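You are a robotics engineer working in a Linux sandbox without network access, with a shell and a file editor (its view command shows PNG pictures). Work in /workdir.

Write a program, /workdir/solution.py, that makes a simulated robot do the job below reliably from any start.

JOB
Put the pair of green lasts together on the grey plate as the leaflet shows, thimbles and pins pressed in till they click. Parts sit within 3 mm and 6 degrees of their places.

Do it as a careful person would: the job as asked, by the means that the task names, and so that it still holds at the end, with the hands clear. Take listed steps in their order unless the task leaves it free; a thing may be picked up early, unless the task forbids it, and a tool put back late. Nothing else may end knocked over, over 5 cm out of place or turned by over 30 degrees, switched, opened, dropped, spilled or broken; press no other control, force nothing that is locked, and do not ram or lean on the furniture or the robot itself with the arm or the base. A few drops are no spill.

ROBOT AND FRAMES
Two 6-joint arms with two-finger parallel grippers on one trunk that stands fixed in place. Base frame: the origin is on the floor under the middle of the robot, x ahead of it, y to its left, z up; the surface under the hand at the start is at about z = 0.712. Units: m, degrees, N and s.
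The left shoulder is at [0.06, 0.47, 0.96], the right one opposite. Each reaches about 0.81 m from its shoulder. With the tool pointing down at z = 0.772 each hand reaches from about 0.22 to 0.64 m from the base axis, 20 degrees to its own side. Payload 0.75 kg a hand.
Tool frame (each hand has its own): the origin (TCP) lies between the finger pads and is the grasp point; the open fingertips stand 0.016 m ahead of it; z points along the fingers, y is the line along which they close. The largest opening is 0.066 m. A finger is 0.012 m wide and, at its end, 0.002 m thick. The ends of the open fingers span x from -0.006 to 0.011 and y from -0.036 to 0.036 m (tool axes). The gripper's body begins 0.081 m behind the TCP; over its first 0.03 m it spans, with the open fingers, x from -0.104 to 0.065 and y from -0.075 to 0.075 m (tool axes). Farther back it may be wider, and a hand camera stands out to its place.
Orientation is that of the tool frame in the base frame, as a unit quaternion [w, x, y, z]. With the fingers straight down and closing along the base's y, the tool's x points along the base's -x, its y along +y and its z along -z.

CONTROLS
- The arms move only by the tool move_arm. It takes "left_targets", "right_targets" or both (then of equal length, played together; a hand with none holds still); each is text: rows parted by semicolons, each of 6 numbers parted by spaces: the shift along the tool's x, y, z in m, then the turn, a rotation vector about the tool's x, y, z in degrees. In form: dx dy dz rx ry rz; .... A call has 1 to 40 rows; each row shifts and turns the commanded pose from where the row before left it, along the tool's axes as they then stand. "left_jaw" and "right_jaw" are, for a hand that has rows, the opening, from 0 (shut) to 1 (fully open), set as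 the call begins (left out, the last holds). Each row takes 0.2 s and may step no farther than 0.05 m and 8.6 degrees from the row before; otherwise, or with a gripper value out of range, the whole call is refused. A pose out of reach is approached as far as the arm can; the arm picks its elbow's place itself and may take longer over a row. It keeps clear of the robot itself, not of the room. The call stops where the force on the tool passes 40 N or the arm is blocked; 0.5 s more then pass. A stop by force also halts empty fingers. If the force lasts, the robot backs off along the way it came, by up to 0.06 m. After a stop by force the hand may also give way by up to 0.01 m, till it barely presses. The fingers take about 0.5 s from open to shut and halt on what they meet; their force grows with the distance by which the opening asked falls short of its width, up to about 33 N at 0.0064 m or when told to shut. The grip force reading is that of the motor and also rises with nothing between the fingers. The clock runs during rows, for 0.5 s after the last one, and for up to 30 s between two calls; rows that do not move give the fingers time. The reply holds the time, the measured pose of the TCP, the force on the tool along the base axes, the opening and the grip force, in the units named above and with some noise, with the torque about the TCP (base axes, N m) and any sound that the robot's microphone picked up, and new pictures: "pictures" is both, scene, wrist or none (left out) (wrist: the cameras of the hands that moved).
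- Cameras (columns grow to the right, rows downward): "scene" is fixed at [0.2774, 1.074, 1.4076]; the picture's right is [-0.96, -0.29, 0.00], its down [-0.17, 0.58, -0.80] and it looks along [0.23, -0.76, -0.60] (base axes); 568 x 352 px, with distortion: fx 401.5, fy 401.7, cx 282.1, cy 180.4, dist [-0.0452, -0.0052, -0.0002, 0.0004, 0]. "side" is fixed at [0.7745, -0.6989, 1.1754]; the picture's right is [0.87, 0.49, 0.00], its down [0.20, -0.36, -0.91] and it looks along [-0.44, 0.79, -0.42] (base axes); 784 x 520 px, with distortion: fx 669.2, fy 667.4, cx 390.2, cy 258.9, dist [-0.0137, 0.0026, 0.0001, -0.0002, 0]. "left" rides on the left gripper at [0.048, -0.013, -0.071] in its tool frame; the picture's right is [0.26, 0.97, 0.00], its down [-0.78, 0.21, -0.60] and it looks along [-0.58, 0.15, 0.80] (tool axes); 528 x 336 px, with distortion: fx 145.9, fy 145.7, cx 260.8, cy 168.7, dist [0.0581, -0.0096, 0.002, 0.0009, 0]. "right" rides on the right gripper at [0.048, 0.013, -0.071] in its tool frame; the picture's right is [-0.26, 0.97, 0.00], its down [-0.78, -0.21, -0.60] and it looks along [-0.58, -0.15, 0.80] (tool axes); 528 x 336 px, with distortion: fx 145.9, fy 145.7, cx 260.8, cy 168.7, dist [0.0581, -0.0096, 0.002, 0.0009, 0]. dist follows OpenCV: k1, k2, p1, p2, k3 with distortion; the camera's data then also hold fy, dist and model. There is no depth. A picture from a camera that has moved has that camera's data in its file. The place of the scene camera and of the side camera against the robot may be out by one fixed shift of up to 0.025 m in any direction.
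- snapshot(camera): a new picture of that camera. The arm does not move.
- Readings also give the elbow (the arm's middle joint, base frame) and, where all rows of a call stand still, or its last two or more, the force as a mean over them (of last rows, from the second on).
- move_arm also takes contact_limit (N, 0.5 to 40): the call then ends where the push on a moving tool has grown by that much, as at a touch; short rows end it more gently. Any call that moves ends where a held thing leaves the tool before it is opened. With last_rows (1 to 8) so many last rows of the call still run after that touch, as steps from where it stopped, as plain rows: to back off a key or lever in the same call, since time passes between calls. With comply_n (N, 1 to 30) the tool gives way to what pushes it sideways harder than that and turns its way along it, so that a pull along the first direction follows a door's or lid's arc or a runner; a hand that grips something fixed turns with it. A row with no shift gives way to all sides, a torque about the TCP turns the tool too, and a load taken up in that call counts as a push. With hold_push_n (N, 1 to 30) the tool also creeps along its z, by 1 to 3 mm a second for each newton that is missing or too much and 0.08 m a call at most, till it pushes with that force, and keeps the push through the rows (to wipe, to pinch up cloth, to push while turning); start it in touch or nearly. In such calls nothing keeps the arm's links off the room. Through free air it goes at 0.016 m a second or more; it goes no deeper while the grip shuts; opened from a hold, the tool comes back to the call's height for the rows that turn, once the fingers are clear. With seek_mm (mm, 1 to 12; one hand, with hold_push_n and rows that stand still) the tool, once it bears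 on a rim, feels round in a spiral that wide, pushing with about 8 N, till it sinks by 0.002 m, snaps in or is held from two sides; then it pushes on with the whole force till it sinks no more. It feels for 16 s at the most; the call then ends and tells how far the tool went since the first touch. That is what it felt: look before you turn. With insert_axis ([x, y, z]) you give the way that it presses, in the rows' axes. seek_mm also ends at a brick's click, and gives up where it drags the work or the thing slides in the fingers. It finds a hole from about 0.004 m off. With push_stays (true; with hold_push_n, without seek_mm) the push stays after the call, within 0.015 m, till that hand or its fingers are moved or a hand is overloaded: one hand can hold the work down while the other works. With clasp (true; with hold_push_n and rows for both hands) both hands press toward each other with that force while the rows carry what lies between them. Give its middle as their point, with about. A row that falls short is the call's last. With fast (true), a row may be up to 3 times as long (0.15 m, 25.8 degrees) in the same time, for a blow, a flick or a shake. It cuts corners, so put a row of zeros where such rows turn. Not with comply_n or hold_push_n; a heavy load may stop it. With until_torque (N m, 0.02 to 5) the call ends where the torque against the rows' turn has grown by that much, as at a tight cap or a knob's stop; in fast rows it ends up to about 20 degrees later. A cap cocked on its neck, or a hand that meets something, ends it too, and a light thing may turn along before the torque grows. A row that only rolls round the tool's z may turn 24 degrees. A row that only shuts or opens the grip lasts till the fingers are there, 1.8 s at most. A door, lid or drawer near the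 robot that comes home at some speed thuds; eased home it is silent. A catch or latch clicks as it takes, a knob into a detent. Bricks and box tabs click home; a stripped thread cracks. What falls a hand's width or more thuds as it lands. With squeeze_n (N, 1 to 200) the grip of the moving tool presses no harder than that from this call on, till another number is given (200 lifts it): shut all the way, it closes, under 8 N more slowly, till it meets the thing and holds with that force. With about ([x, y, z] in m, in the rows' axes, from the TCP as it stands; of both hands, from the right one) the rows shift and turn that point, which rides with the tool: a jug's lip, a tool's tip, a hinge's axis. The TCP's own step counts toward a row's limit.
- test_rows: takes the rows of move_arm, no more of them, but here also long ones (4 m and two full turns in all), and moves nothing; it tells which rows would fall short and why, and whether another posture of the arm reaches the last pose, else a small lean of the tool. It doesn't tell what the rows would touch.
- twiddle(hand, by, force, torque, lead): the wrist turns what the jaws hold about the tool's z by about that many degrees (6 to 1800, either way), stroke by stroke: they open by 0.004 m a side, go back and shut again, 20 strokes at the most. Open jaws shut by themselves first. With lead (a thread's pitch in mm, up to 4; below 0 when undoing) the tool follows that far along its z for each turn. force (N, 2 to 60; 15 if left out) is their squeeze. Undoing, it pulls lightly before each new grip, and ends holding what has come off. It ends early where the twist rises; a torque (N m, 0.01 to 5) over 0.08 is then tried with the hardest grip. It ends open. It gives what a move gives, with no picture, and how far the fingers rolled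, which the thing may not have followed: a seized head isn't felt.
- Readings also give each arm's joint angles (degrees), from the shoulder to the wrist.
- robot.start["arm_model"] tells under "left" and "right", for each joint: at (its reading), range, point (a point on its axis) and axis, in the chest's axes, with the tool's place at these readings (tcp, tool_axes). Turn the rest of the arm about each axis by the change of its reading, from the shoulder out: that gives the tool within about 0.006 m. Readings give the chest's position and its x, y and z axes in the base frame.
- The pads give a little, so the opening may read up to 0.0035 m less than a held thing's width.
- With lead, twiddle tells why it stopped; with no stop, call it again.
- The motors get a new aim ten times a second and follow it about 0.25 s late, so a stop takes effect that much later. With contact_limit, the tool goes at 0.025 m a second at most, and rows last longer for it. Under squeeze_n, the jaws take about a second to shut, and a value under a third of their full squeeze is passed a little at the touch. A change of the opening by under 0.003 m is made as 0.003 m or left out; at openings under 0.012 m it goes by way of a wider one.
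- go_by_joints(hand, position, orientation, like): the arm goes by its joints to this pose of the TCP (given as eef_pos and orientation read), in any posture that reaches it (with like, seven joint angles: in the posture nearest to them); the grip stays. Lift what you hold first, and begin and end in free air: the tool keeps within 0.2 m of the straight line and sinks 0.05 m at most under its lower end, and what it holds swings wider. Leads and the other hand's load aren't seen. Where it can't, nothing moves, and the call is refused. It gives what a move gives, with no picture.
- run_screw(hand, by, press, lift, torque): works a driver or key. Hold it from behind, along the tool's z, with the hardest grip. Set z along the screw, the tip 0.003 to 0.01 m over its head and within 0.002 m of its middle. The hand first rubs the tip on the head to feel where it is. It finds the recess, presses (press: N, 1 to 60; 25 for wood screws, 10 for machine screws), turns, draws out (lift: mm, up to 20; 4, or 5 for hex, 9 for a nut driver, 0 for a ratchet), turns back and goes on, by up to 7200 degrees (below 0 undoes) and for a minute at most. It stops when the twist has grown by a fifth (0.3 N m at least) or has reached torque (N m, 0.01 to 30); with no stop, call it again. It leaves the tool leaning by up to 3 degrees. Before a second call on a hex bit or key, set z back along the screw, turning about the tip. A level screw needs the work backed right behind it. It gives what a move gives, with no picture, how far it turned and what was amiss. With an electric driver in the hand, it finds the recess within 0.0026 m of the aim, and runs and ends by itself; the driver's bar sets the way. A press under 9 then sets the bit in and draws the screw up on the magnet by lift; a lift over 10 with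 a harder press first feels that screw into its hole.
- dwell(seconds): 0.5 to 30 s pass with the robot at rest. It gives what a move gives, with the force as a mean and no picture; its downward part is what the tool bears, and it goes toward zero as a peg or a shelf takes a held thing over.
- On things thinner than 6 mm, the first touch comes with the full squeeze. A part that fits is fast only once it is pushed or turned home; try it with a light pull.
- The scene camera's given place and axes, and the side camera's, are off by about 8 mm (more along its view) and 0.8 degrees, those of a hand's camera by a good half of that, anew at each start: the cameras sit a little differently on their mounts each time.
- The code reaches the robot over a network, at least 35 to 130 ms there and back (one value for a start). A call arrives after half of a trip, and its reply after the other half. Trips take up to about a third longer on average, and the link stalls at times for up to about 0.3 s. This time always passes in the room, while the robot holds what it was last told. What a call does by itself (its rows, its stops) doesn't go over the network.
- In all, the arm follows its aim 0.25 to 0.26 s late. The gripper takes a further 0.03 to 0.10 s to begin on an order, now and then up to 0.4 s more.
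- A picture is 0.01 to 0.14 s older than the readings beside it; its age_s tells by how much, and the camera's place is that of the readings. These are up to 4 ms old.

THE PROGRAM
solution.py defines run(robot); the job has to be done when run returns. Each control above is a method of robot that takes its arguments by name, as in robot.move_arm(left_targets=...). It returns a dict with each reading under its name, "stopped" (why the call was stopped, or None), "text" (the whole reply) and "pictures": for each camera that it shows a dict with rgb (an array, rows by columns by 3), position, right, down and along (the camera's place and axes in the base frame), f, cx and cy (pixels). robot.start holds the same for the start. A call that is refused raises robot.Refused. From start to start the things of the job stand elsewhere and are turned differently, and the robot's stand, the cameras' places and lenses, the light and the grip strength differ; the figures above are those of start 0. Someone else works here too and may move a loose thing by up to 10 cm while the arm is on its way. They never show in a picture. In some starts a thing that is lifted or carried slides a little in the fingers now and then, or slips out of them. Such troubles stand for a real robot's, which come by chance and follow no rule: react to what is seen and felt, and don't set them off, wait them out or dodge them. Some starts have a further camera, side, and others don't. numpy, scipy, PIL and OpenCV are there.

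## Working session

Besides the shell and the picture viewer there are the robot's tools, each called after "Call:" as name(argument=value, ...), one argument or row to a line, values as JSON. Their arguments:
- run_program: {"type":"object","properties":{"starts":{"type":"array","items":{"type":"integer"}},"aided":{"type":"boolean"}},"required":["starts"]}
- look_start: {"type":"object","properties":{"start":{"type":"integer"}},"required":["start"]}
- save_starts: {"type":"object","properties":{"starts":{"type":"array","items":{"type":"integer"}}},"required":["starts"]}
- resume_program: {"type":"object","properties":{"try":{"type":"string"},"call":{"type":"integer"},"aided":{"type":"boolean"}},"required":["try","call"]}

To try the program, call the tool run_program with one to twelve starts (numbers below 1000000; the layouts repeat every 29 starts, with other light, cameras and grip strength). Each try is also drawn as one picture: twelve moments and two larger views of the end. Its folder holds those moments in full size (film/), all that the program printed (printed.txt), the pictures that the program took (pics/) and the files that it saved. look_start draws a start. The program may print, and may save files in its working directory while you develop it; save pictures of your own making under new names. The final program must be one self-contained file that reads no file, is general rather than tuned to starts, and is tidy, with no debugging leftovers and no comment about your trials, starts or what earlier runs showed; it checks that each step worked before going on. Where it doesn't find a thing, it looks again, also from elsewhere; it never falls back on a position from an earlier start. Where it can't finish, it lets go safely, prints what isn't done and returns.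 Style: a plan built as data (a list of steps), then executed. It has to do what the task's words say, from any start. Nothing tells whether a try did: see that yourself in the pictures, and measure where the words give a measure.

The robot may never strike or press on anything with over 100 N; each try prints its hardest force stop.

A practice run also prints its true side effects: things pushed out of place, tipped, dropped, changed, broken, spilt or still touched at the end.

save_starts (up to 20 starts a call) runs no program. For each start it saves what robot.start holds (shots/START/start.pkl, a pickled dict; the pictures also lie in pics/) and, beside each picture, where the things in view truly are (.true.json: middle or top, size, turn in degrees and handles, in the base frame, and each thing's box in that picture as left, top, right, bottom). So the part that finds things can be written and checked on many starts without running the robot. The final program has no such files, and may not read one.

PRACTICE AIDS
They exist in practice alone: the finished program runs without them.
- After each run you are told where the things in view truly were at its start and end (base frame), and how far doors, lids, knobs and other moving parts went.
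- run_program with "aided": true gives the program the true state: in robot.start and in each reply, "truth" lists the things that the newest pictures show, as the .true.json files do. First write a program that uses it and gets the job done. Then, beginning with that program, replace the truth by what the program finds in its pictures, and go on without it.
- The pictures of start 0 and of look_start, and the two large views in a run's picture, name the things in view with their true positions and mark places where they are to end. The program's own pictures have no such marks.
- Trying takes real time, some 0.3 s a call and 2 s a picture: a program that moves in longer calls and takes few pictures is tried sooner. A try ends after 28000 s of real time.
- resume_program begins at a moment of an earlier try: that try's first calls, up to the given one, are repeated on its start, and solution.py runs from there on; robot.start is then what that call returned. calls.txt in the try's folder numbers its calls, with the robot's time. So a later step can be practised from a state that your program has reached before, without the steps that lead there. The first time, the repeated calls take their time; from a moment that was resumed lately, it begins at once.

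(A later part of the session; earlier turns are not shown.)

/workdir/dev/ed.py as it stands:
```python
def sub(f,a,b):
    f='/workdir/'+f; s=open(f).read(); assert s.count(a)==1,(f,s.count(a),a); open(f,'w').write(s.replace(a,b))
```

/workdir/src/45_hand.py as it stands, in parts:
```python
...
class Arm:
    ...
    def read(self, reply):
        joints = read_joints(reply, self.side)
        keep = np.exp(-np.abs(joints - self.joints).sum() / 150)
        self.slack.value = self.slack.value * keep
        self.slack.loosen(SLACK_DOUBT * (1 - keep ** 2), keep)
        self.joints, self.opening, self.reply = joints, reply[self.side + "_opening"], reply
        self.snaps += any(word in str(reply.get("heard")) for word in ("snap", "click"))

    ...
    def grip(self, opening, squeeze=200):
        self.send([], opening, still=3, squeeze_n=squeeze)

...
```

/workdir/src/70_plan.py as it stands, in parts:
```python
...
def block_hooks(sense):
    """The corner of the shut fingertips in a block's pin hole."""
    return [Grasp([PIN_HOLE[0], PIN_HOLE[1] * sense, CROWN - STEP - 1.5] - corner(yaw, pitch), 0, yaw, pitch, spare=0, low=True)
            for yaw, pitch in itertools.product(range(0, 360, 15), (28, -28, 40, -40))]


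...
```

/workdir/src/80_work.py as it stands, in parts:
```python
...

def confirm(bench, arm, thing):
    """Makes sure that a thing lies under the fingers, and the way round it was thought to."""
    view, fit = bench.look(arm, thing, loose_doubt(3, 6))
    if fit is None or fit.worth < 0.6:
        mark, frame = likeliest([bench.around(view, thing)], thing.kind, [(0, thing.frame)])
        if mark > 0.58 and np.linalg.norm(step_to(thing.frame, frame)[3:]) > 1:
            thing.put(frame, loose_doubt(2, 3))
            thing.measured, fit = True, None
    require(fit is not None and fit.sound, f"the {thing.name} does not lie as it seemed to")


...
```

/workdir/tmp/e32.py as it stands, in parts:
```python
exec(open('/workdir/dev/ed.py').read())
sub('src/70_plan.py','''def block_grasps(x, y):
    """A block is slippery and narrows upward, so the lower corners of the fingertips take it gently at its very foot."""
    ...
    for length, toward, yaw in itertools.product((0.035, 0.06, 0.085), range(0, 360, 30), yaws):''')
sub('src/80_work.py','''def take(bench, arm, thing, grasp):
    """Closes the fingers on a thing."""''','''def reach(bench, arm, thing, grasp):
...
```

```bash
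cd /workdir; cat src/45_hand.py src/60_bench.py
```

```text
# ---------------------------------------------------------------- the hand's shape

WIDEST = 0.066
HAND_BOXES = [((-22, 36), (-75, 75), (-110, -81)), ((-111, -60), (-22, 22), (-135, -95)),
              ((44, 66), (-25, 25), (-90, -70)), ((-50, 50), (-45, 45), (-170, -125))]
WRIST = unit(NORMAL_DRAWS[:250, :3]) * 0.06 - LINKS[5]
HAND_BODY = np.concatenate([np.stack(np.meshgrid(*[np.linspace(a, b, (b - a) // 13 + 2) for a, b in spans]), -1).reshape(-1, 3) * MM
                            for spans in HAND_BOXES] + [WRIST])


def hand_points(opening):
    """Points all over the hand, in the tool's frame."""
    rings = finger_rings(opening, [16.45, 13, 9, 4, -2, -10, -19, -29, -40, -50, -57, -68])
    finger = np.linspace(rings, np.roll(rings, 1, 1), 3, endpoint=False).reshape(-1, 3) * MM
    return np.r_[finger, finger * [1, -1, 1], HAND_BODY]


def fingers_mesh(opening):
    """Both fingers, with only those edges that are straight on the real ones."""
    finger = loft(finger_rings(opening, [-48, -12, 16.45]), "dark")
    x, _, z = finger.points[finger.edges[:, :2]].mean(1).T / MM
    finger.edges = finger.edges[(z > -47) & ((z > -11) | (x < 0))]
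    return finger + finger.mirrored()


def mask_fingers(view, tool, opening):
    rings = finger_rings(opening, np.linspace(-68, 16.45, 26)) * MM
    covered = np.zeros_like(view.free)
    for sign in (1, -1):
        pixels = view.pixels(carry(tool, rings * [1, sign, 1])).round().astype(np.int32)
        for near, far in zip(pixels, pixels[1:]):
            cv2.fillConvexPoly(covered, cv2.convexHull(np.r_[near, far]), 1)
    covered[int(0.8 * len(covered)):] = 1
    view.free[cv2.dilate(covered, np.ones((5, 5))) > 0] = 0
    view.slopes.clear()


# ---------------------------------------------------------------- moving an arm

OFFSET_DOUBT = np.diag([1.5, 1.5, 1.5, 2.0, 2.0, 2.0]) ** 2
SLACK_DOUBT = np.diag([0.1, 0.12, 0.15, 0.2, 0.2, 0.2]) ** 2
# How far a joint's aim runs ahead of the joint, going up and going down: degrees, and degrees per N m of load.
LAG = np.array([[0.14, 0.25, 0.15, 0.08, 0.17, 0.1], [-0.19, -0.65, -0.7, -0.03, -0.25, -0.17]])
LAG_PER_LOAD = np.array([[0, -0.065, 0, 0, -0.3, 0], [0, -0.245, 0, 0, -0.3, 0]])
STIFFNESS, LIGHT_TOUCH = 950.0, 3.5


class Setback(Exception):
    """Something did not go as planned."""


def require(condition, complaint):
    if not condition:
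        raise Setback(complaint)


class Arm:
    """One arm, with its calibration; all poses are those of the true tool, not of its readings."""

    def __init__(self, robot, side, belief):
        self.robot, self.side, self.held, self.grasp, self.parked = robot, side, None, None, False
        self.joints = self.aim = read_joints(robot.start, side)
        self.offsets = Estimate(belief, np.zeros(6), OFFSET_DOUBT)
        self.slack = Estimate(belief, np.zeros(6), SLACK_DOUBT)
        mount = inverse(read_tool(robot.start, side)) @ read_camera(robot.start["pictures"][side])
        self.mount = Estimate(belief, mount, spread(4, 0.4))
        self.extra_lag, self.push, self.snaps, self.tints = np.zeros((2, 6)), 0.0, 0, []
        self.home = pose((0.27, 0.36 * SIGN[side], 1.0), about("y", 180))
        self.read(robot.start)

    @property
    def angles(self):
        return self.joints + self.offsets.value + self.slack.value

    @property
    def tool(self):
        return chain(self.side, self.angles)[0]

    @property
    def camera(self):
        return self.tool @ self.mount.value

    def bulk(self, opening=None):
        """Points of the hand and of what it holds, in the tool's frame."""
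        points = hand_points(self.opening if opening is None else opening)
        return np.r_[points, carry(self.held.pose.value, self.held.kind.mesh.points)] if self.held else points

    def effects(self, point):
        """How errors in the joints move a point that rides with the tool."""
        tool, jacobian, _ = chain(self.side, self.angles)
        return [(estimate, lever(point - tool[:3, 3]) @ jacobian) for estimate in (self.offsets, self.slack)]

    def read(self, reply):
        joints = read_joints(reply, self.side)
        keep = np.exp(-np.abs(joints - self.joints).sum() / 150)
        self.slack.value = self.slack.value * keep
        self.slack.loosen(SLACK_DOUBT * (1 - keep ** 2), keep)
        self.joints, self.opening, self.reply = joints, reply[self.side + "_opening"], reply
        self.snaps += any(word in str(reply.get("heard")) for word in ("snap", "click"))

    def command(self, control, **arguments):
        try:
            self.read(getattr(self.robot, control)(**arguments))
        except self.robot.Refused as refusal:
            raise Setback(f"the {self.side} arm has refused a move: {refusal}") from None
        if self.reply["stopped"]:
            self.aim, self.push = self.joints, 0.0
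            raise Setback(f"the {self.side} arm was stopped: {self.reply['stopped']}")

    def picture(self):
        self.send([], still=1, pictures="wrist")
        picture = self.reply["pictures"][self.side]
        pixels = picture["rgb"][:120:3, ::3].reshape(-1, 3).astype(float)
        pixels = pixels[(pixels.max(1) < 250) & (np.ptp(pixels, axis=1) < 0.3 * pixels.max(1))]
        if len(pixels) > 100 and len(self.tints) < 12:
            self.tints.append(np.median(pixels[pixels.sum(1) >= np.median(pixels.sum(1))], 0))
        tint = np.mean(self.tints or [np.ones(3)], 0)
        return View(picture, self.camera, tint.mean() / tint)

    def lags(self, joints):
        return LAG + LAG_PER_LOAD * chain(self.side, joints)[2] + self.extra_lag

    def send(self, aims, opening=None, still=0, **options):
        """Commands the arm through a list of joint aims."""
        poses, last = [chain(self.side, self.aim)[0]], self.aim
        for aim in aims:
            change = step_to(poses[-1], chain(self.side, aim)[0])
            count = max(np.linalg.norm(change[:3]) / 0.035, np.linalg.norm(change[3:]) / DEG / 7, np.abs(aim - last).max() / 7)
            poses += [chain(self.side, between)[0] for between in np.linspace(last, aim, int(count) + 2)[1:]]
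            last = aim
        steps = [inverse(a) @ b for a, b in zip(poses, poses[1:])] + [np.eye(4)] * still
        rows = [" ".join(f"{v:.7f}" for v in np.r_[step[:3, 3], turn_vector(step[:3, :3]) / DEG]) for step in steps]
        if opening is not None:
            options[self.side + "_jaw"] = float(np.clip(opening / WIDEST, 0, 1))
        for first in range(0, len(rows), 40):
            self.command("move_arm", **{self.side + "_targets": "; ".join(rows[first:first + 40])}, **options)
        self.aim = last
        require("leant on" not in self.reply["text"] or not aims, f"the {self.side} arm has touched something")

    def follow(self, path, opening=None, push=0.0):
        """Moves through true joint angles, each joint's aim leading it by what its friction takes, and by a push."""
        aims, start = [], self.joints
        here, lead, way, self.push = start, self.aim - start - self.push, np.zeros(6), push
        for angles in path:
            goal = angles - self.angles + start
            way = np.where(np.abs(goal - here) > 0.05, np.sign(goal - here), 0)
            rising, falling = self.lags(goal)
            usual = np.where(way > 0, rising, falling)
            usual = np.where((lead - usual) * way > 0, (lead + usual) / 2, usual) if len(path) == 1 else usual
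            wanted = np.where(way == 0, lead, usual)
            if np.abs(wanted - lead).max() > 0.6:
                aims.append(here + wanted + push)
            aims.append(goal + wanted + push)
            here, lead = goal, wanted
        self.send(aims, opening, still=int(np.abs(here - start).max() > 3))
        return way

    def pressing(self, height):
        """The lead of the joints that presses the tool straight up or down, as if to move it by a height."""
        lifts = chain(self.side, self.angles)[1][2]
        return height * lifts / (lifts @ lifts)

    def step(self, miss, point):
        """Makes a small move through free air, and learns the joints' friction from it.

        Shoulder and elbow are spared where turning them back would spoil more than it mends.
        """
        start, effect = self.joints, levers(self.side, self.angles, point)
        rising, falling = self.lags(start) - (self.aim - start - self.push)

        def harm(change):
            risk = 0.22 * np.where(change > 0, rising, falling) * (np.abs(change) > 0.05) * np.linalg.norm(effect, axis=0)
            return np.linalg.norm(np.r_[effect @ change - miss * MISS_WEIGHTS, risk])

        change = min((resolve(self.side, self.angles, miss, point, still) for still in ((), (1,), (2,), (1, 2))), key=harm)
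        way = self.follow([self.angles + change])
        surplus = self.aim - self.joints - self.lags(self.joints)
        self.extra_lag += 0.15 * np.clip(surplus, -0.6, 0.6) * [way > 0, way < 0] * (np.abs(self.joints - start) > 0.03)

    def miss(self, tool, point=np.zeros(3)):
        """The step that a point of the tool still has to make to a pose."""
        return step_to(self.tool @ pose(point), tool @ pose(point))

    def settle(self, tool, point, across, along, tries):
        for _ in range(tries):
            miss = self.miss(tool, point)
            if np.hypot(*miss[:2]) < across and abs(miss[2]) < along and np.linalg.norm(miss[3:]) < 1.5 * DEG:
                break
            self.step(miss, point)

    def glide(self, tool, point, force, guided=0.0, stride=2.4 * MM):
        """Goes up or down to a pose in short steps, and returns how far from it it was held up.

        It stops at a light touch, but over the last `guided` of the way it pushes with up to `force`. A snap ends it.
        """
        way, snaps, push, idle = np.sign(self.miss(tool, point)[2]), self.snaps, 0.0, 0.0
        for _ in range(70):
            miss = self.miss(tool, point)
            left, length = miss[2] * way, np.clip(miss[2] * way, 1.2 * MM, stride)
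            if left < 0.6 * MM or self.snaps > snaps:
                break
            upright = resolve(self.side, self.angles, np.r_[UP * way * length, 0, 0, 0], point)
            sideways = resolve(self.side, self.angles, miss * [1, 1, 0, 1, 1, 1] * (0.6 if left < guided else 1), point)
            # The shoulder must not turn back, or its friction would take up the push.
            share = 0.6 / max(-sideways[1] / upright[1], 0.6)
            self.follow([self.angles + upright + share * sideways], push=self.pressing(way * push))
            lost = length - (left - self.miss(tool, point)[2] * way)
            load, felt = (push - idle + lost) * STIFFNESS, -way * self.reply[self.side + "_ft_force"][2] - 2
            if lost > 0.7 * length and max(min(load, felt), load - 7) > (force if left < guided else LIGHT_TOUCH):
                break
            push = max(push + np.clip(lost - 0.3 * length, -5 * MM, 2 * MM), 0)
            idle = push if lost < 0.5 * length and left > guided else idle
        if np.any(self.push):
            self.follow([self.angles])
        return max(self.miss(tool, point)[2] * way, 0)

    def go_straight(self, tool):
        self.follow(line(self.side, self.angles, tool, 0.008))

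    def approach(self, tool, point):
        """Lines up above a pose and goes down to it."""
        self.settle(shifted(tool, -UP * self.miss(tool, point)[2]), point, 1.5 * MM, 3 * MM, 3)
        self.go_straight(tool)

    def rise(self, height):
        self.go_straight(shifted(self.tool, UP * height))

    def grip(self, opening, squeeze=200):
        self.send([], opening, still=3, squeeze_n=squeeze)

    def go_home(self):
        """Goes to the resting pose by the joints, which also makes the aim exactly known."""
        aim = joints_for(self.side, self.home)
        like = np.insert(aim * np.where([1, 0, 0, 1, 0, 1], -SIGN[self.side], 1), 2, 0)
        self.command("go_by_joints", hand=self.side, position=self.home[:3, 3].tolist(), orientation=[0, 0, 1, 0], like=like.tolist())
        self.aim, self.parked = aim, True


# ---------------------------------------------------------------- travelling and looking

def attitude(toward, lean, yaw):
    """A tool that points down, turned by `yaw`, with its fingers tipped by `lean` toward a heading."""
    return about("z", toward) @ about("y", -lean) @ about("z", yaw - toward) @ DOWN


def route(arm, tool, bulk, terrain):
    """Joint angles out from under the slab and straight up, across above everything, and likewise down to a pose."""
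    end = joints_for(arm.side, tool, 0)
    require(end is not None, f"the {arm.side} arm cannot reach a pose")

    def column(angles):
        path = [angles]
        for way, length in ((AHEAD, overhung), (UP, terrain.climb)):
            foot = chain(arm.side, path[-1])[0]
            if length(carry(foot, bulk)):
                path += line(arm.side, path[-1], shifted(foot, way * length(carry(foot, bulk))), 0.02)
        return path

    up, down = column(arm.angles), column(end)[::-1]
    span = np.abs(down[0] - up[-1])
    across = np.linspace(up[-1], down[0], int(span[:3].max() / 3 + span.max() / 12) + 3)
    lifts = np.zeros(len(across))
    for k, angles in enumerate(across[1:-1], 1):
        while lifts[k] < 25 and terrain.climb(carry(chain(arm.side, angles - [0, lifts[k], 0, 0, 0, 0])[0], bulk)) > 2 * MM:
            lifts[k] += 0.5
    across[1:-1, 1] -= np.maximum.reduce([lifts[:-2], lifts[1:-1], lifts[2:]])
    return up[1:], list(across[1:]), down[1:]


def vantage(arm, target, distance, rotation, terrain):
    """The pose in which a hand's camera sees a point beside the fingers, or None if the arm cannot take it."""
    eye = target - distance * rotation @ about("y", -4)[:, 2]
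    tool = pose(eye - rotation @ arm.mount.value[:3, 3], rotation)
    if joints_for(arm.side, tool, 6) is not None and terrain.gaps(carry(tool, arm.bulk()), terrain.wide).min() > 0.015:
        return tool
    return None


class Bench:
    """Both arms and all the things."""

    def __init__(self, robot):
        self.belief = Belief()
        self.arms = {side: Arm(robot, side, self.belief) for side in SIGN}
        kinds = {"plate": PLATE, "rack": RACK, "tie": TIE, "rest": REST}
        for side in SIGN:
            kinds.update({f"{side} body": BODY[side], f"{side} block": BLOCK[side], f"{side} heel plate": HEEL,
                          f"{side} thimble": THIMBLE, f"{side} pin": PIN})
        self.things = {name: Thing(self.belief, name, kind) for name, kind in kinds.items()}
        self.plate, self.cleared, self.duds = self.things["plate"], np.zeros((0, 3)), []
        self.worker = self.arms["left"]

    def standing(self):
        return [thing for thing in self.things.values() if thing.known and not thing.holder]

    def nearest(self, point):
        return self.arms["left" if point[1] > 0 else "right"]

    def other(self, arm):
        return self.arms["right" if arm.side == "left" else "left"]

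    def clear(self, thing):
        """Notes that the bench is free of clutter as far as a thing that was surely seen."""
        self.cleared, thing.checked = np.r_[self.cleared, thing.points[::5]], True

    def terrain(self, without=None):
        """The terrain without one thing. What is held is carried low, as long as all the other things are known."""
        floor = min(without.points[:, 2].min(), TABLE) if without and without.known else TABLE
        low = self.worker.held and all(thing.known or thing.kind.radius < 0.03 for thing in self.things.values())
        return Terrain([thing for thing in self.standing() if thing is not without], self.cleared, floor, 0.018 if low else CLUTTER_HEIGHT)

    def drive(self, arm, tool, opening=None, descend=True):
        bulk = np.r_[arm.bulk(), arm.bulk(opening)]
        up, across, down = route(arm, tool, bulk, self.terrain())
        arm.parked, descend = False, descend or bool(overhung(carry(tool, bulk)))
        if opening is not None and len(up) > 1:
            arm.follow(up)
            up = []
        arm.follow(up + across + down * descend, opening)

    def park(self, arm):
        if not arm.parked:
            self.drive(arm, arm.home)
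            arm.go_home()

    def travel(self, arm, tool, opening=None, descend=True):
        """Takes one arm to a pose, or to the travelling height if that is straight above it, with the other arm out of its way."""
        self.park(self.other(arm))
        self.worker = arm
        self.drive(arm, tool, opening, descend)

    def assist(self, arm, target):
        """Brings the other hand's camera, if it can come, to see a point under this hand from the side."""
        helper, terrain, options = self.other(arm), self.terrain(), []
        if not helper.parked:
            return
        hand = KDTree(np.concatenate([carry(arm.tool, hand_points(arm.opening)) + UP * h for h in (-0.025, 0, 0.025)]))
        for distance, lean, aside, yaw in itertools.product((0.14, 0.17, 0.2, 0.23), (35, 45, 55, 65), range(-75, 76, 15),
                                                            (0, 60, -60, 120, -120, 180)):
            toward = heading(target - shoulder(helper.side)) + aside
            rotation = attitude(toward, lean, toward + yaw)
            merit = (0.6 + abs(rotation[:, 2] @ arm.tool[:3, 1])) * np.sin(lean * DEG) / (distance + 0.05) - abs(yaw) / 600
            options.append((merit, distance, rotation))
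        for _, distance, rotation in sorted(options, key=lambda option: -option[0]):
            tool = vantage(helper, target, distance, rotation, terrain)
            if tool is None:
                continue
            ray = np.linspace(target, carry(tool, helper.mount.value[:3, 3]), 16)[4:]
            if hand.query(ray)[0].min() < 0.015 or terrain.gaps(ray, terrain.near).min() < 5 * MM:
                continue
            path = sum(route(helper, tool, helper.bulk(WIDEST), terrain), [])[::-1]
            if all(hand.query(carry(chain(helper.side, angles)[0], helper.bulk(WIDEST)))[0].min() > 0.035 for angles in path):
                return self.drive(helper, tool, WIDEST)

    def viewpoint(self, arm, target, distance, yaw=None, lean=0, aside=0):
        """A pose, as near as can be to the one asked, from which a hand's camera sees a point."""
        toward, terrain = heading(target - shoulder(arm.side)), self.terrain()
        yaw = toward if yaw is None else yaw
        for further, more, spin in itertools.product((0, 0.025, 0.05, 0.08), (0, 8, 16, 24, 32, 40, 50, -10, -20),
                                                     (0, 30, -30, 60, -60, 180)):
            tool = vantage(arm, target, distance + further, attitude(toward + aside * (more < 20), lean + more, yaw + spin), terrain)
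            if tool is not None:
                return tool
        return None

    def aim_at(self, arm, target, distance, yaw=0, lean=0, aside=0):
        """Turns a camera on a point, and tells whether it could; the turn of the tool counts from the arm's direction."""
        tool = self.viewpoint(arm, target, distance, heading(target - shoulder(arm.side)) + yaw, lean, aside)
        if tool is not None:
            self.travel(arm, tool, WIDEST)
        return tool is not None

    def photograph(self, arm):
        view, other = arm.picture(), self.other(arm)
        if arm.opening > 0.06 and np.trace(arm.mount.doubt[:3, :3]) > (0.4 * MM) ** 2:
            self.sight_fingers(view, arm)
        mask_fingers(view, arm.tool, arm.opening)
        if not other.parked:
            fingers = fingers_mesh(other.opening)
            view.screens = [carry(other.tool, fingers.points)[fingers.triangles]]
        return view

    def look(self, arm, target=None, leeway=None):
        """Takes a picture and learns from every known thing in it; returns the view and the fit of the target."""
        view = self.photograph(arm)
        things = [thing for thing in self.things.values() if thing.known and thing.checked and thing.kind is not REST]
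        for thing in things:
            if thing is not self.plate and not thing.holder:
                thing.pose.loosen(loose_doubt(0.25, 0.25 * MM / thing.kind.radius / DEG))
        order = sorted(things, key=lambda thing: (thing.holder not in (None, arm), thing is not target, -thing.kind.radius))
        fits = {thing: self.sight(view, arm, thing, leeway=leeway if thing is target else None) for thing in order}
        return view, fits.get(target)

    def sight_fingers(self, view, arm):
        """Learns where the camera sits on the hand from where it sees the fingers."""
        tool = arm.tool
        rates = self.belief.rates([(arm.mount, -lever(tool[:3, 3] - view.camera[:3, 3]) @ np.kron(np.eye(2), tool[:3, :3]))])
        doubt = rates @ self.belief.doubt @ rates.T + spread(0.3, 0.3)
        fit = Fit(view, fingers_mesh(arm.opening), tool, doubt, blurs=(14, 12, 10, 8, 6, 5, 4, 3, 2, 1.4, 1, 0.7))
        if fit.quality > 0.6:
            self.belief.learn(rates, doubt, step_to(tool, fit.frame), fit.doubt)
            view.camera = arm.camera

    def around(self, view, thing):
        """A copy of a view that knows which other things may be seen before or behind a thing."""
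        view = copy.copy(view)
        for other in self.things.values():
            if other.known and other is not thing:
                rays = np.array([thing.middle, other.middle]) - view.camera[:3, 3]
                reach = np.arcsin(np.minimum([thing.kind.radius, other.kind.radius] / np.linalg.norm(rays, axis=1), 1))
                if angle(*rays) < reach.sum() / DEG:
                    triangles = [other.points[other.kind.mesh.triangles]]
                    view.screens, view.greenery = view.screens + triangles, view.greenery + triangles * (other.kind in GREEN)
        return view

    def sight(self, view, arm, thing, hints=(), leeway=None):
        """Fits one thing to a fresh view, and learns from it if the fit is sound.

        The further doubt `leeway` is granted only if the thing then fits clearly better. Otherwise a thing
        in the camera's own hand looks as it did before, and teaches nothing.
        """
        frame, ray = thing.frame, thing.middle - view.camera[:3, 3]
        place, distance = frame[:3, 3], np.linalg.norm(ray)
        if distance > 0.26 + thing.kind.radius * 1.5 or not view.shows(thing.points[::3]).any():
            return None
        terms = [(arm.mount, -lever(place - view.camera[:3, 3]) @ np.kron(np.eye(2), arm.tool[:3, :3]))]
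        terms += [(estimate, -effect) for estimate, effect in arm.effects(place)]
        if thing.holder:
            terms += [(thing.pose, np.kron(np.eye(2), thing.holder.tool[:3, :3]))] + thing.holder.effects(place)
        else:
            terms += [(thing.pose, np.eye(6))]
        rates = self.belief.rates(terms)
        blur = 0.002 * distance / thing.kind.radius
        doubt = rates @ self.belief.doubt @ rates.T + spread(1.2 * distance, blur / DEG)
        doubt[:3, :3] += np.outer(ray, ray) * blur ** 2
        fit = best_fit(self.around(view, thing), thing.kind.mesh, frame, doubt, hints)
        if leeway is not None:
            axes = rates[:, thing.pose.slot]
            moved = best_fit(self.around(view, thing), thing.kind.mesh, frame, doubt + axes @ leeway @ axes.T)
            if moved.sound and min(moved.worth - fit.worth, moved.quality - fit.quality) > (0.14 if thing.holder in (None, arm) else 0.07):
                thing.pose.loosen(leeway)
                return self.sight(view, arm, thing, [moved.frame])
        if fit.sound and (leeway is None or thing.holder is not arm):
            self.belief.learn(rates, doubt, step_to(frame, fit.frame), fit.doubt)
            view.camera = arm.camera
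        return fit
```

```bash
cd /workdir; cat src/50_things.py src/65_survey.py; cat tmp/p106.py; cat dev/m1.py dev/note.py
```

```text
# ---------------------------------------------------------------- the things of the job

DOWN = about("y", 180)


def at(x=0.0, y=0.0, z=0.0, yaw=0.0):
    """A level pose given in mm."""
    return flat(x * MM, y * MM, yaw, z * MM)


def lying(height, tilt):
    return pose((0, 0, height * MM), about("y", tilt))


def centred(frame):
    """A pose as it stands over the bench, brought to the origin."""
    return shifted(frame, -np.r_[frame[:2, 3], TABLE])


class Kind:
    """A shape, with the pose in which it lies on the bench, or `stands` in its rack.

    It looks the same in so many `turns` about its z, and nearly so in so many `flips` about the vertical.
    """

    def __init__(self, mesh, lies=at(), stands=None, turns=1, flips=2, grey=False):
        self.mesh, self.lies, self.stands, self.flips, self.grey = mesh, lies, stands, flips, grey
        self.middle = (mesh.points.min(0) + mesh.points.max(0)) / 2
        self.radius = np.linalg.norm(mesh.points - self.middle, axis=1).max()
        self.spins = [at(yaw=360 * k / turns) for k in range(turns)]

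    def aligned(self, frame, like):
        """A pose turned about its z toward another, as far as that makes no difference."""
        yaw, pitch = heading((inverse(frame) @ like)[:3, 0]), 360 / len(self.spins)
        return frame @ at(yaw=yaw if len(self.spins) > 2 else round(yaw / pitch) * pitch)

    def levelled(self, frame):
        """The exact pose of resting on the bench or in its rack, if the given one is close to that."""
        rests = [flat(*frame[:2, 3], heading(frame[:, 0 if rest[2, 2] > 0.5 else 2])) @ rest
                 for rest in (self.lies, self.stands) if rest is not None]
        return next((rest for rest in rests if abs(rest - frame)[2, 3] < 5 * MM and angle(rest[:3, 2], frame[:3, 2]) < 8), frame)

    def lookalikes(self, frame):
        """The poses of a resting thing that are easily taken for the given one."""
        middle = pose(carry(frame, self.middle))
        return [middle @ at(yaw=360 * k / self.flips) @ inverse(middle) @ frame for k in range(self.flips)]


PLATE = Kind(plate_mesh(border=False))
HEEL = Kind(heel_mesh(), flips=4, grey=True)
BODY = {"left": Kind(body_mesh()), "right": Kind(body_mesh().mirrored())}
BLOCK = {"left": Kind(block_mesh()), "right": Kind(block_mesh().mirrored())}
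GREEN = (*BODY.values(), *BLOCK.values())
THIMBLE = Kind(thimble_mesh(), lying(6.7, 85.3), turns=36, grey=True)
PIN = Kind(pin_mesh(), lying(6.1, 85), at(z=47.5), turns=24, flips=1)
TIE = Kind(tie_mesh(), None, at(z=26), turns=2, flips=1)
RACK = Kind(rack_mesh(), turns=2, flips=1)
REST = Kind(box(55, 13, 22, "brass").plain(), turns=2, flips=1)


class Thing:
    """A thing on the bench or in a hand; while held, its pose counts in the tool's frame."""

    def __init__(self, belief, name, kind):
        self.name, self.kind = name, kind
        self.pose = Estimate(belief, np.eye(4), spread(1, 1))
        self.known = self.checked = self.measured = self.seated = self.fallen = False
        self.holder = self.origin = None

    @property
    def frame(self):
        return self.holder.tool @ self.pose.value if self.holder else self.pose.value

    @property
    def middle(self):
        return carry(self.frame, self.kind.middle)

    @property
    def points(self):
        return carry(self.frame, self.kind.mesh.points)

    @property
    def stands(self):
        """Whether it is upright with its pegs in holes."""
        return self.kind.stands is not None and self.frame[2, 2] > 0.9

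    def put(self, frame, doubt):
        self.pose.reset(frame, doubt)
        self.known, self.holder = True, None

    def attach(self, arm):
        back = np.kron(np.eye(2), arm.tool[:3, :3].T)
        terms = [(self.pose, back)] + [(estimate, -back @ effect) for estimate, effect in arm.effects(self.frame[:3, 3])]
        self.pose.recast(inverse(arm.tool) @ self.frame, terms)
        self.holder, arm.held, self.seated, self.fallen = arm, self, False, False

    def detach(self):
        arm = self.holder
        self.pose.recast(self.frame, [(self.pose, np.kron(np.eye(2), arm.tool[:3, :3]))] + arm.effects(self.frame[:3, 3]))
        self.holder = arm.held = None


def loose_doubt(mm, degrees):
    """The doubt of a thing that may have slid and turned on what it stands on."""
    return spread([mm, mm, 0.1], [0.1, 0.1, degrees])


# ---------------------------------------------------------------- free space

# The robot's stand is a slab that overhangs the bench.
SLAB_FRONT, SLAB_BOTTOM, SLAB_TOP = 0.18, 0.79, 0.836
CLUTTER_HEIGHT, STRAY = 0.07, 0.1


def overhung(points, bottom=0.0, margin=0.014):
    """How far those of some points that are above `bottom` reach under the slab, or into it."""
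    beside = (points[:, 2] > bottom) & (points[:, 2] < SLAB_TOP + 5 * MM)
    return max(SLAB_FRONT + margin - points[beside, 0].min(initial=1), 0)


class Terrain:
    """The heights of everything on the bench, widened by various margins.

    The slab, and the clutter that is feared beyond the things that were seen, count in the two widest maps only.
    A further map holds all the places to which loose things may have strayed unseen.
    """

    LOW, CELL, SHAPE = np.array([0.0, -0.9]), 2 * MM, (450, 900)

    def __init__(self, things, cleared, floor, unseen):
        heights = np.full(self.SHAPE, floor, np.float32)
        self.strays = np.full(self.SHAPE, TABLE + unseen, np.float32)
        for thing in things:
            faces = thing.points[thing.kind.mesh.faces[thing.kind.mesh.solid]]
            tops, layer = faces[..., 2].max(1), np.zeros_like(heights)
            for k in np.argsort(tops):
                cv2.fillConvexPoly(layer, self.cells(faces[k])[:, ::-1].copy(), float(tops[k]))
            heights = np.maximum(heights, layer)
            if thing.kind is not PLATE and not thing.seated:
                cv2.circle(layer, self.cells(thing.middle)[::-1].tolist(), int((STRAY + thing.kind.radius) / self.CELL), tops.max(), -1)
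                self.strays = np.maximum(self.strays, layer)
        clutter = TABLE + np.clip(1.5 * (self.outside(np.r_[cleared, cleared * [0, 1, 1]]) - 0.025), 0, CLUTTER_HEIGHT)
        feared = np.maximum(heights, clutter)
        feared[:int(SLAB_FRONT / self.CELL) + 1] = SLAB_TOP
        self.near, self.close, self.wide, self.far = (cv2.dilate(layer, cv2.getStructuringElement(cv2.MORPH_ELLIPSE, (n, n)))
                                                      for layer, n in ((heights, 3), (heights, 5), (feared, 11), (feared, 25)))

    def outside(self, points):
        """How far each cell lies outside the hull of some points."""
        cells = np.ones(self.SHAPE, np.uint8)
        if len(points):
            cv2.fillConvexPoly(cells, cv2.convexHull(self.cells(points)[:, ::-1].copy()), 0)
        return np.minimum(cv2.distanceTransform(cells, cv2.DIST_L2, 3), 500) * self.CELL

    def cells(self, points):
        return np.clip(((points[..., :2] - self.LOW) / self.CELL).round(), 0, np.array(self.SHAPE) - 1).astype(np.int32)

    def height(self, points):
        return self.near[tuple(self.cells(points).T)]

    def gaps(self, points, heights):
        """How far each point is above one of the height maps."""
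        return points[:, 2] - heights[tuple(self.cells(points).T)]

    def climb(self, points):
        """How far a set of points has to rise to travel safely."""
        return max(0.022 - self.gaps(points, self.far).min(), 0.015 - self.gaps(points, self.strays).min(), 0)


# ---------------------------------------------------------------- surveying the bench

OVERVIEWS = [(0.40, 0.02), (0.33, 0.05), (0.48, 0.05), (0.40, 0.2), (0.36, -0.12)]
# Views of the plate for calibration: distance, turn of the tool, lean, and the lean's direction.
CALIBRATION_VIEWS = [(0.24, 70, 15, 0), (0.2, 0, 32, 50), (0.2, -80, 32, -50), (0.18, -150, 15, 0), (0.17, 150, 35, 0)]
CLOSE_VIEWS, FURTHER_VIEWS = [(50, 25, 50), (-20, 5, 0)], [(-70, 35, -60), (140, 20, 0)]
# Marks for how well a thing fits the pictures.
SURE, LIKELY, DOUBTFUL, UNLIKELY = 0.66, 0.61, 0.55, 0.48
SWEEPS = {"left": (0.04, 0.115, 0.19, 0.265, 0.33), "right": (0.04, 0.115, 0.19, 0.265, 0.34, 0.41, 0.47)}


def find_plate(bench, arm):
    """Looks for the plate from high up, from one place after another."""
    plate, bordered = bench.plate, plate_mesh(border=True)
    for x, y in [plate.frame[:2, 3]] * plate.known + [(x, y * SIGN[arm.side]) for x, y in OVERVIEWS]:
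        tool = bench.viewpoint(arm, np.array([x, y, TABLE]), 0.33, yaw=0)
        if tool is None:
            continue
        bench.travel(arm, tool, WIDEST)
        view = bench.photograph(arm)
        guesses = Chart([view], (0.2, -0.35), (0.7, 0.35), 4 * MM).candidates(bordered, PLATE.lies, 3)
        fit = max((best_fit(view, bordered, guess @ at(yaw=yaw), spread([5, 5, 10], 3))
                   for _, guess in guesses for yaw in (0, 90, 180, 270)), key=lambda fit: fit.worth)
        if fit.weakest > 0.5 and fit.worth > 0.6:
            if not plate.known:
                plate.put(flat(*fit.frame[:2, 3], heading(fit.frame[:, 0])), loose_doubt(30, 8))
            fit = bench.sight(view, arm, plate, [fit.frame])
            if fit and fit.sound:
                plate.checked = True
                return
    raise Setback("the plate is not in sight")


def views_of(bench, arm, target, ways):
    """Pictures of a point, each taken at a distance, a turn of the tool, a lean, and a direction of that lean."""
    return [bench.look(arm)[0] for way in ways if bench.aim_at(arm, target, *way)]


def sweep(bench, arm):
    """Overlapping pictures of the bench, from the plate outward on the arm's own side."""
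    views, sign = [], SIGN[arm.side]
    for offset in SWEEPS[arm.side]:
        tool = bench.viewpoint(arm, bench.plate.frame[:3, 3] + [0, sign * offset, 0], 0.22, -90 * sign)
        if tool is not None:
            bench.travel(arm, tool, WIDEST)
            views.append(bench.look(arm)[0])
    return views


def colourfulness(view, kind, frame):
    """How far from grey the picture is where a thing would be."""
    points = carry(frame, kind.middle + 0.6 * (kind.mesh.points - kind.middle))
    colours = view.sample(view.rgb, view.pixels(points)[None])[0]
    return np.median(np.ptp(colours, axis=1) / (colours.max(1) + 25))


def appraise(views, kind, guess, doubt=loose_doubt(3, 10)):
    """How well a thing at about a guessed pose fits the nearest views, and its better pose."""
    middle, marks, jitter, later = carry(guess, kind.middle), [], spread(0.8, 0.3), doubt / 5
    views = [view for view in views if view.shows(carry(guess, kind.mesh.points)).mean() > 0.7]
    for view in sorted(views, key=lambda view: np.linalg.norm(view.camera[:3, 3] - middle))[:5 if kind.grey else 3]:
        fit = best_fit(view, kind.mesh, guess, doubt + jitter)
        if fit.count:
            tinge = kind.grey * max(colourfulness(view, kind, fit.frame) - 0.13, 0)
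            marks.append(fit.quality - 0.003 * fit.surprise - tinge)
        if fit.sound:
            guess = nudged(guess, doubt @ np.linalg.solve(doubt + jitter, step_to(guess, fit.frame)))
            doubt = later
    return (sum(marks) + 0.12) / (len(marks) + 0.3), guess


def likeliest(views, kind, guesses, doubt=loose_doubt(3, 10)):
    """The best mark and pose of a thing near any of some scored guesses, whichever way round."""
    found = [(mark + 0.7 * score, frame) for score, guess in guesses
             for mark, frame in (appraise(views, kind, lookalike, doubt) for lookalike in kind.lookalikes(guess))]
    return max(found + [(0, None)], key=lambda pair: pair[0])


def scan(bench, views, thing, rest, low, high, apart=22 * MM):
    """Scored guesses at where a thing rests within a stretch of the bench, and the views without its neighbours."""
    kind, small = thing.kind, thing.kind.radius < 0.035
    foot, terrain = TABLE + carry(rest, kind.mesh.points)[:, 2].min(), bench.terrain(without=thing)
    neighbours = [other.points for other in bench.standing() if other is not thing and other.points[:, 2].min() > foot - 8 * MM]
    views = [view.without(neighbours) for view in views]
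    guesses = [(score, guess) for score, guess in Chart(views, low, high, 1.5 * MM if small else 3 * MM).candidates(kind.mesh, rest, 30, apart)
               if abs(terrain.height(carry(guess, kind.middle)) - foot) < 5 * MM]
    return views, guesses[:14 if small else 3]


def identify(bench, views, thing, rests, low, high):
    """Puts a thing where it most likely rests within a stretch of the bench, or leaves it unknown."""
    thing.known, thing.checked, found = False, False, []
    for rest in rests:
        masked, guesses = scan(bench, views, thing, rest, low, high)
        fresh = [pair for pair in guesses if all(np.linalg.norm(pair[1][:3, 3] - dud) > 0.015 for dud in bench.duds)]
        found.append(likeliest(masked, thing.kind, fresh))
    mark, frame = max(found, key=lambda pair: pair[0])
    if mark > DOUBTFUL:
        thing.put(frame, loose_doubt(2, 4))


def find_pin(bench, views, pin):
    """Puts a pin in whichever hole of the rack shows one that is not spoken for."""
    rack, pin.known = bench.things["rack"], False
    holes = [rack.frame @ at(x) @ PIN.stands for x in RACK_HOLES] * rack.known
    others = [thing.frame[:3, 3] for thing in bench.standing() if thing.kind is PIN]
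    found = [appraise(views, PIN, hole) for hole in holes if all(np.linalg.norm(hole[:3, 3] - o) > 0.015 for o in others)]
    mark, frame = max(found + [(0.5, None)], key=lambda pair: pair[0])
    if frame is not None:
        pin.put(frame, spread([1.5, 1.5, 0.3], 1.5))


def seek(bench, views, thing, low, high):
    """Searches a stretch of the bench for a thing, and for what it stands on. What has fallen may lie on the plate."""
    if thing.kind is PIN:
        find_pin(bench, views, thing)
        if thing.known or not thing.fallen:
            return
    if thing.kind is TIE:
        bench.things["rest"].known = False
        identify(bench, views, thing, [TIE.stands], low, high)
        if thing.known:
            bench.things["rest"].put(thing.frame @ inverse(TIE.stands), loose_doubt(1, 1))
    else:
        identify(bench, views, thing, [thing.kind.lies] + [at(z=PLATE_TOP) @ thing.kind.lies] * thing.fallen, low, high)


def stretch(bench, side=None):
    """The corners of the part of the bench where the parts lie, or of one side of it."""
    x, y = bench.plate.frame[:2, 3]
    return (x - 0.17, y - 0.53 * (side != "left")), (x + 0.17, y + 0.36 * (side != "right"))


def survey(bench, plate, attempt):
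    """Calibrates both arms on the plate and finds all parts."""
    views = []
    for arm in bench.arms.values():
        arm.go_home()
    for arm in bench.arms.values():
        find_plate(bench, arm)
        views_of(bench, arm, plate.middle, CALIBRATION_VIEWS)
        views += sweep(bench, arm)
    plate.pose.observe(plate.frame, spread(0.02, 0.01))
    bench.clear(plate)
    for thing in sorted(bench.things.values(), key=lambda thing: (thing.kind.grey, -thing.kind.radius)):
        if thing.kind not in (PLATE, REST):
            seek(bench, views, thing, *stretch(bench, thing.name.split()[0] if thing.kind in GREEN else None))
            if thing.known and not thing.kind.grey:
                bench.clear(thing)
    for kind in (HEEL, THIMBLE, PIN):
        left, right = (thing for thing in bench.things.values() if thing.kind is kind)
        if left.known and right.known and left.middle[1] < right.middle[1]:
            left.pose, right.pose = right.pose, left.pose
            left.checked, right.checked = right.checked, left.checked
    return True


def inspect(bench, thing):
    """Looks at a resting thing closely from two sides, or four if in doubt. Returns its mark and its pose."""
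    thing.pose.value = thing.kind.levelled(thing.frame)
    kind, middle, thing.checked, views = thing.kind, thing.middle, False, []
    doubt = loose_doubt(3, 10) + spread([5, 5, 2.5], [5, 5, 5]) * thing.fallen
    for ways in (CLOSE_VIEWS, FURTHER_VIEWS):
        views += views_of(bench, bench.nearest(middle), middle, [(0.11 + kind.radius, *way) for way in ways])
        screened, guesses = [bench.around(view, thing) for view in views], [thing.frame]
        mark, frame = likeliest(screened, kind, [(0, thing.frame)], doubt)
        if mark < SURE:
            rest, reach = centred(thing.frame), 0.03 + kind.radius
            guesses += [guess for _, guess in scan(bench, views, thing, rest, middle[:2] - reach, middle[:2] + reach, 7 * MM)[1][:6]]
            mark, frame = likeliest(screened, kind, [(0, guess) for guess in guesses], doubt)
        say(f"     inspect {thing.name} mark {mark:.2f} at {np.round(frame[:3, 3] / MM) if mark else ''}")
        if not UNLIKELY < mark < SURE:
            break
    return mark - 0.04 * thing.fallen, frame


def inspections(bench, thing):
    """Inspects the places where a thing may be: where it was, around there, and then all over the bench."""
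    was, bench.duds = thing.middle if thing.known else None, []
    if thing.known:
        yield inspect(bench, thing)
    for nearby in (True, False)[was is None:]:
        corners = stretch(bench)
        if nearby:
            arm, spot = bench.nearest(was), np.r_[was[:2], TABLE]
            views = sum((views_of(bench, arm, spot + [0, dy, 0], [(0.2, 90 * np.sign(dy))]) for dy in (-0.07, 0, 0.07)), [])
            corners = np.clip(np.clip(was[:2], *corners) + [[-0.14], [0.14]], *corners)
        else:
            views = sum((sweep(bench, arm) for arm in bench.arms.values()), [])
        if thing.kind is PIN:
            seek(bench, views, bench.things["rack"], *corners)
        for _ in range(2 if nearby else 5):
            seek(bench, views, thing, *corners)
            if not thing.known:
                break
            bench.duds.append(thing.frame[:3, 3])
            yield inspect(bench, thing)


def locate(bench, thing):
    """Makes sure where a loose thing is. A doubtful sighting counts only if there is no better one anywhere."""
    best = (DOUBTFUL, None)
    for sighting in inspections(bench, thing):
        best = max(best, sighting, key=lambda pair: pair[0])
        if best[0] > LIKELY:
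            break
    mark, frame = best
    thing.known = thing.checked = frame is not None
    require(thing.known, f"the {thing.name} is not in sight")
    thing.put(frame, loose_doubt(2, 3) + spread([0, 0, 1], [2, 2, 0]) * thing.fallen)
    if mark > LIKELY:
        bench.clear(thing)
exec(open('/workdir/tmp/st.py').read())
b=bench_of('029_start106',12); th=b.things['right block']; S=SEATS['right block']
for x in (0.208,0.202,0.196,0.19):
    th.pose.value=flat(x,-.167,16); ter=b.terrain(without=th)
    st=ways(th.kind,th.frame,ter,itertools.product(SIGN,GRASPS[th.kind]))
    print(x,[(s,desc(g),round(v,1),g.cost) for (s,g),v in sorted(st.items(),key=lambda p:p[1]+p[0][1].cost)[:5]])
    try: arm,g,seat=choose(b,th,S); print('  ',g in GRASPS[th.kind],arm.side,desc(g),seat.local[:3,3],heading(seat.local[:,0]),th.cost, overhung(carry(th.frame@g.tool,g.hand)))
    except Setback as e: print(e)
def run(robot):
    robot = Recorder(robot)
    try:
        if 'STATES' in globals():
            state = STATES[min(STATES, key=lambda t: abs(t - robot.start['time']))]
            b = restore(robot, state); steps = PLAN[state['step']:][:state['limit']]
        else: b = Bench(robot); steps = PLAN[:]
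        work(b, steps)
    except Exception:
        say(traceback.format_exc(), True)
TRUE = {'heel plate': 'heel plate', 'body': 'last body', 'thimble': 'steel thimble', 'block': 'instep block', 'pin': 'brass pin', 'tie': 'pair tie', 'plate': 'pairing plate', 'rack': 'pin rack', 'rest': 'tie rest'}
def truth_of(robot, thing):
    key = next(v for k, v in TRUE.items() if thing.name.endswith(k))
    T = [t for t in (robot.truth or []) if t['name'].endswith(key) and 'centre' in t]
    return min(T, key=lambda t: np.linalg.norm(t['centre'] - thing.middle)) if T else None
NOTES = open('notes.txt', 'w')
def say(s, loud=False):
    NOTES.write(s + '\n'); NOTES.flush()
    if loud: print(s, flush=True)
def note(what, arm, thing, step=None):
    r = arm.reply; s = f"{arm.robot.n:4d} {what:14s} {arm.side[0]} op {arm.opening/MM:.1f} F {np.round(r[arm.side+'_ft_force']).astype(int)}"
    if step is not None: s += ' d ' + ' '.join(f'{v:.1f}' for v in step[:3]/MM) + ' | ' + ' '.join(f'{v:.1f}' for v in step[3:]/DEG)
    t = truth_of(arm.robot, thing)
    if t: s += f"  T {np.round(np.array(t['centre'])/MM).astype(int)} y{t['yaw']:.0f} t{t['tilt']} est {np.round(thing.middle/MM,1)} y{heading(thing.frame[:,0]):.0f} t{angle(thing.frame[:3,2],UP):.0f}"
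    if r.get('heard'): s += ' ' + str(r['heard']).upper()
    say(s)
def save(bench, name):
    arms = bench.arms.values(); robot = next(iter(arms)).robot
    state = dict(n=robot.n, doubt=bench.belief.doubt, values=[e.value for e in bench.belief.estimates], cleared=bench.cleared, worker=bench.worker.side,
                 arms={a.side: dict(joints=a.joints, aim=a.aim, push=a.push, extra_lag=a.extra_lag, tints=a.tints, opening=a.opening, parked=a.parked, reply={k: v for k, v in a.reply.items() if k != 'pictures'}) for a in arms},
                 things={n: dict(slot=t.pose.slot.start // 6, known=t.known, checked=t.checked, seated=t.seated, fallen=t.fallen) for n, t in bench.things.items()},
                 start={k: v for k, v in robot.start.items()})
    pickle.dump(state, open(f'state_{name}.pkl', 'wb'))
    say(f'saved {name} {robot.n}')
def restore(robot, state):
    robot.start = state['start']; bench = Bench(robot); bench.belief.doubt = state['doubt'].copy(); bench.cleared = state['cleared']
    for e, v in zip(bench.belief.estimates, state['values']): e.value = v
    bench.worker = bench.arms[state.get('worker') or state.get('active') or 'left']
    for a in bench.arms.values(): a.parked = a is not bench.worker
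    for side, d in state['arms'].items(): bench.arms[side].__dict__.update(d)
    for n, d in state['things'].items():
        t = bench.things[n]; t.pose = bench.belief.estimates[d['slot']]; t.known, t.checked, t.seated = d['known'], d['checked'], d['seated']; t.fallen = d.get('fallen', False)
    robot.n = state['n']
    return bench
FITS = open('fits.pkl', 'wb'); _best_fit, _sight, NOW = best_fit, Bench.sight, []
def best_fit(view, mesh, guess, doubt, hints=()):
    fit = _best_fit(view, mesh, guess, doubt, hints)
    if NOW:
        b, arm, thing = NOW[-1]; tint = np.mean(arm.tints or [np.ones(3)], 0)
        pickle.dump(dict(n=arm.robot.n, side=arm.side, name=thing.name, held=bool(thing.holder), guess=guess, doubt=doubt, camera=view.camera, tool=arm.tool, opening=arm.opening, balance=tint.mean() / tint,
                         other=None if b.other(arm).parked else (b.other(arm).tool, b.other(arm).opening), frames={k: t.frame for k, t in b.things.items() if t.known}, frame=fit.frame, after=fit.doubt, worth=fit.worth, surprise=fit.surprise, count=fit.count, sound=fit.sound), FITS); FITS.flush()
    return fit
def sight(self, view, arm, thing, *a, **k):
    NOW.append((self, arm, thing))
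    try: return _sight(self, view, arm, thing, *a, **k)
    finally: NOW.pop()
Bench.sight = sight
```

```bash
cd /workdir; python3 - <<'E'
exec(open('/workdir/dev/ed.py').read())
sub('src/70_plan.py', "0, yaw, pitch, spare=0, low=True)", "0, yaw, pitch, spare=55, low=True)")
sub('src/80_work.py', """    confirm(bench, arm, thing)
    if grasp.low and""", """    confirm(bench, arm, thing)
    if not grasp.width:
        arm.grip(0)
    if grasp.low and""")
E
cat tmp/st.py; python3 dev/build.py dev/rec.py dev/note.py dev/state.py dev/m1.py; time python3 tmp/p106.py
```

```text
# helpers: restore a bench from a saved state
exec(open('/workdir/dev/lib.py').read())
_n=open('/workdir/dev/note.py').read(); exec(_n[_n.index('def restore'):_n.index("FITS =")])
def say(*a): print(*a)
def note(*a): pass
class Fake: pass
def bench_of(run,k): return restore(Fake(),pickle.load(open(f'/workdir/runs/{run}/state_{k}.pkl','rb')))
def desc(g):
    z=g.tool[:3,2]; return f"y{heading(g.tool[:3,1])-90:.0f} p{np.degrees(np.arcsin(z[0])):.0f} r{np.degrees(np.arcsin(z[1])):.0f}"
2172 lines
0.208 []
   False right y-15 p-27 r7 [ 0.26 -0.14  0.71] 16.0 3.583060207537333 0.004356094588760129
0.202 []
   False right y-15 p-38 r10 [ 0.28 -0.12  0.71] 16.0 2.811398794041445 0.00922581330431188
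0.196 []
there is no way to move the right block
0.19 []
there is no way to move the right block
real	0m1.819s
user	0m1.633s
sys	0m0.091s
```

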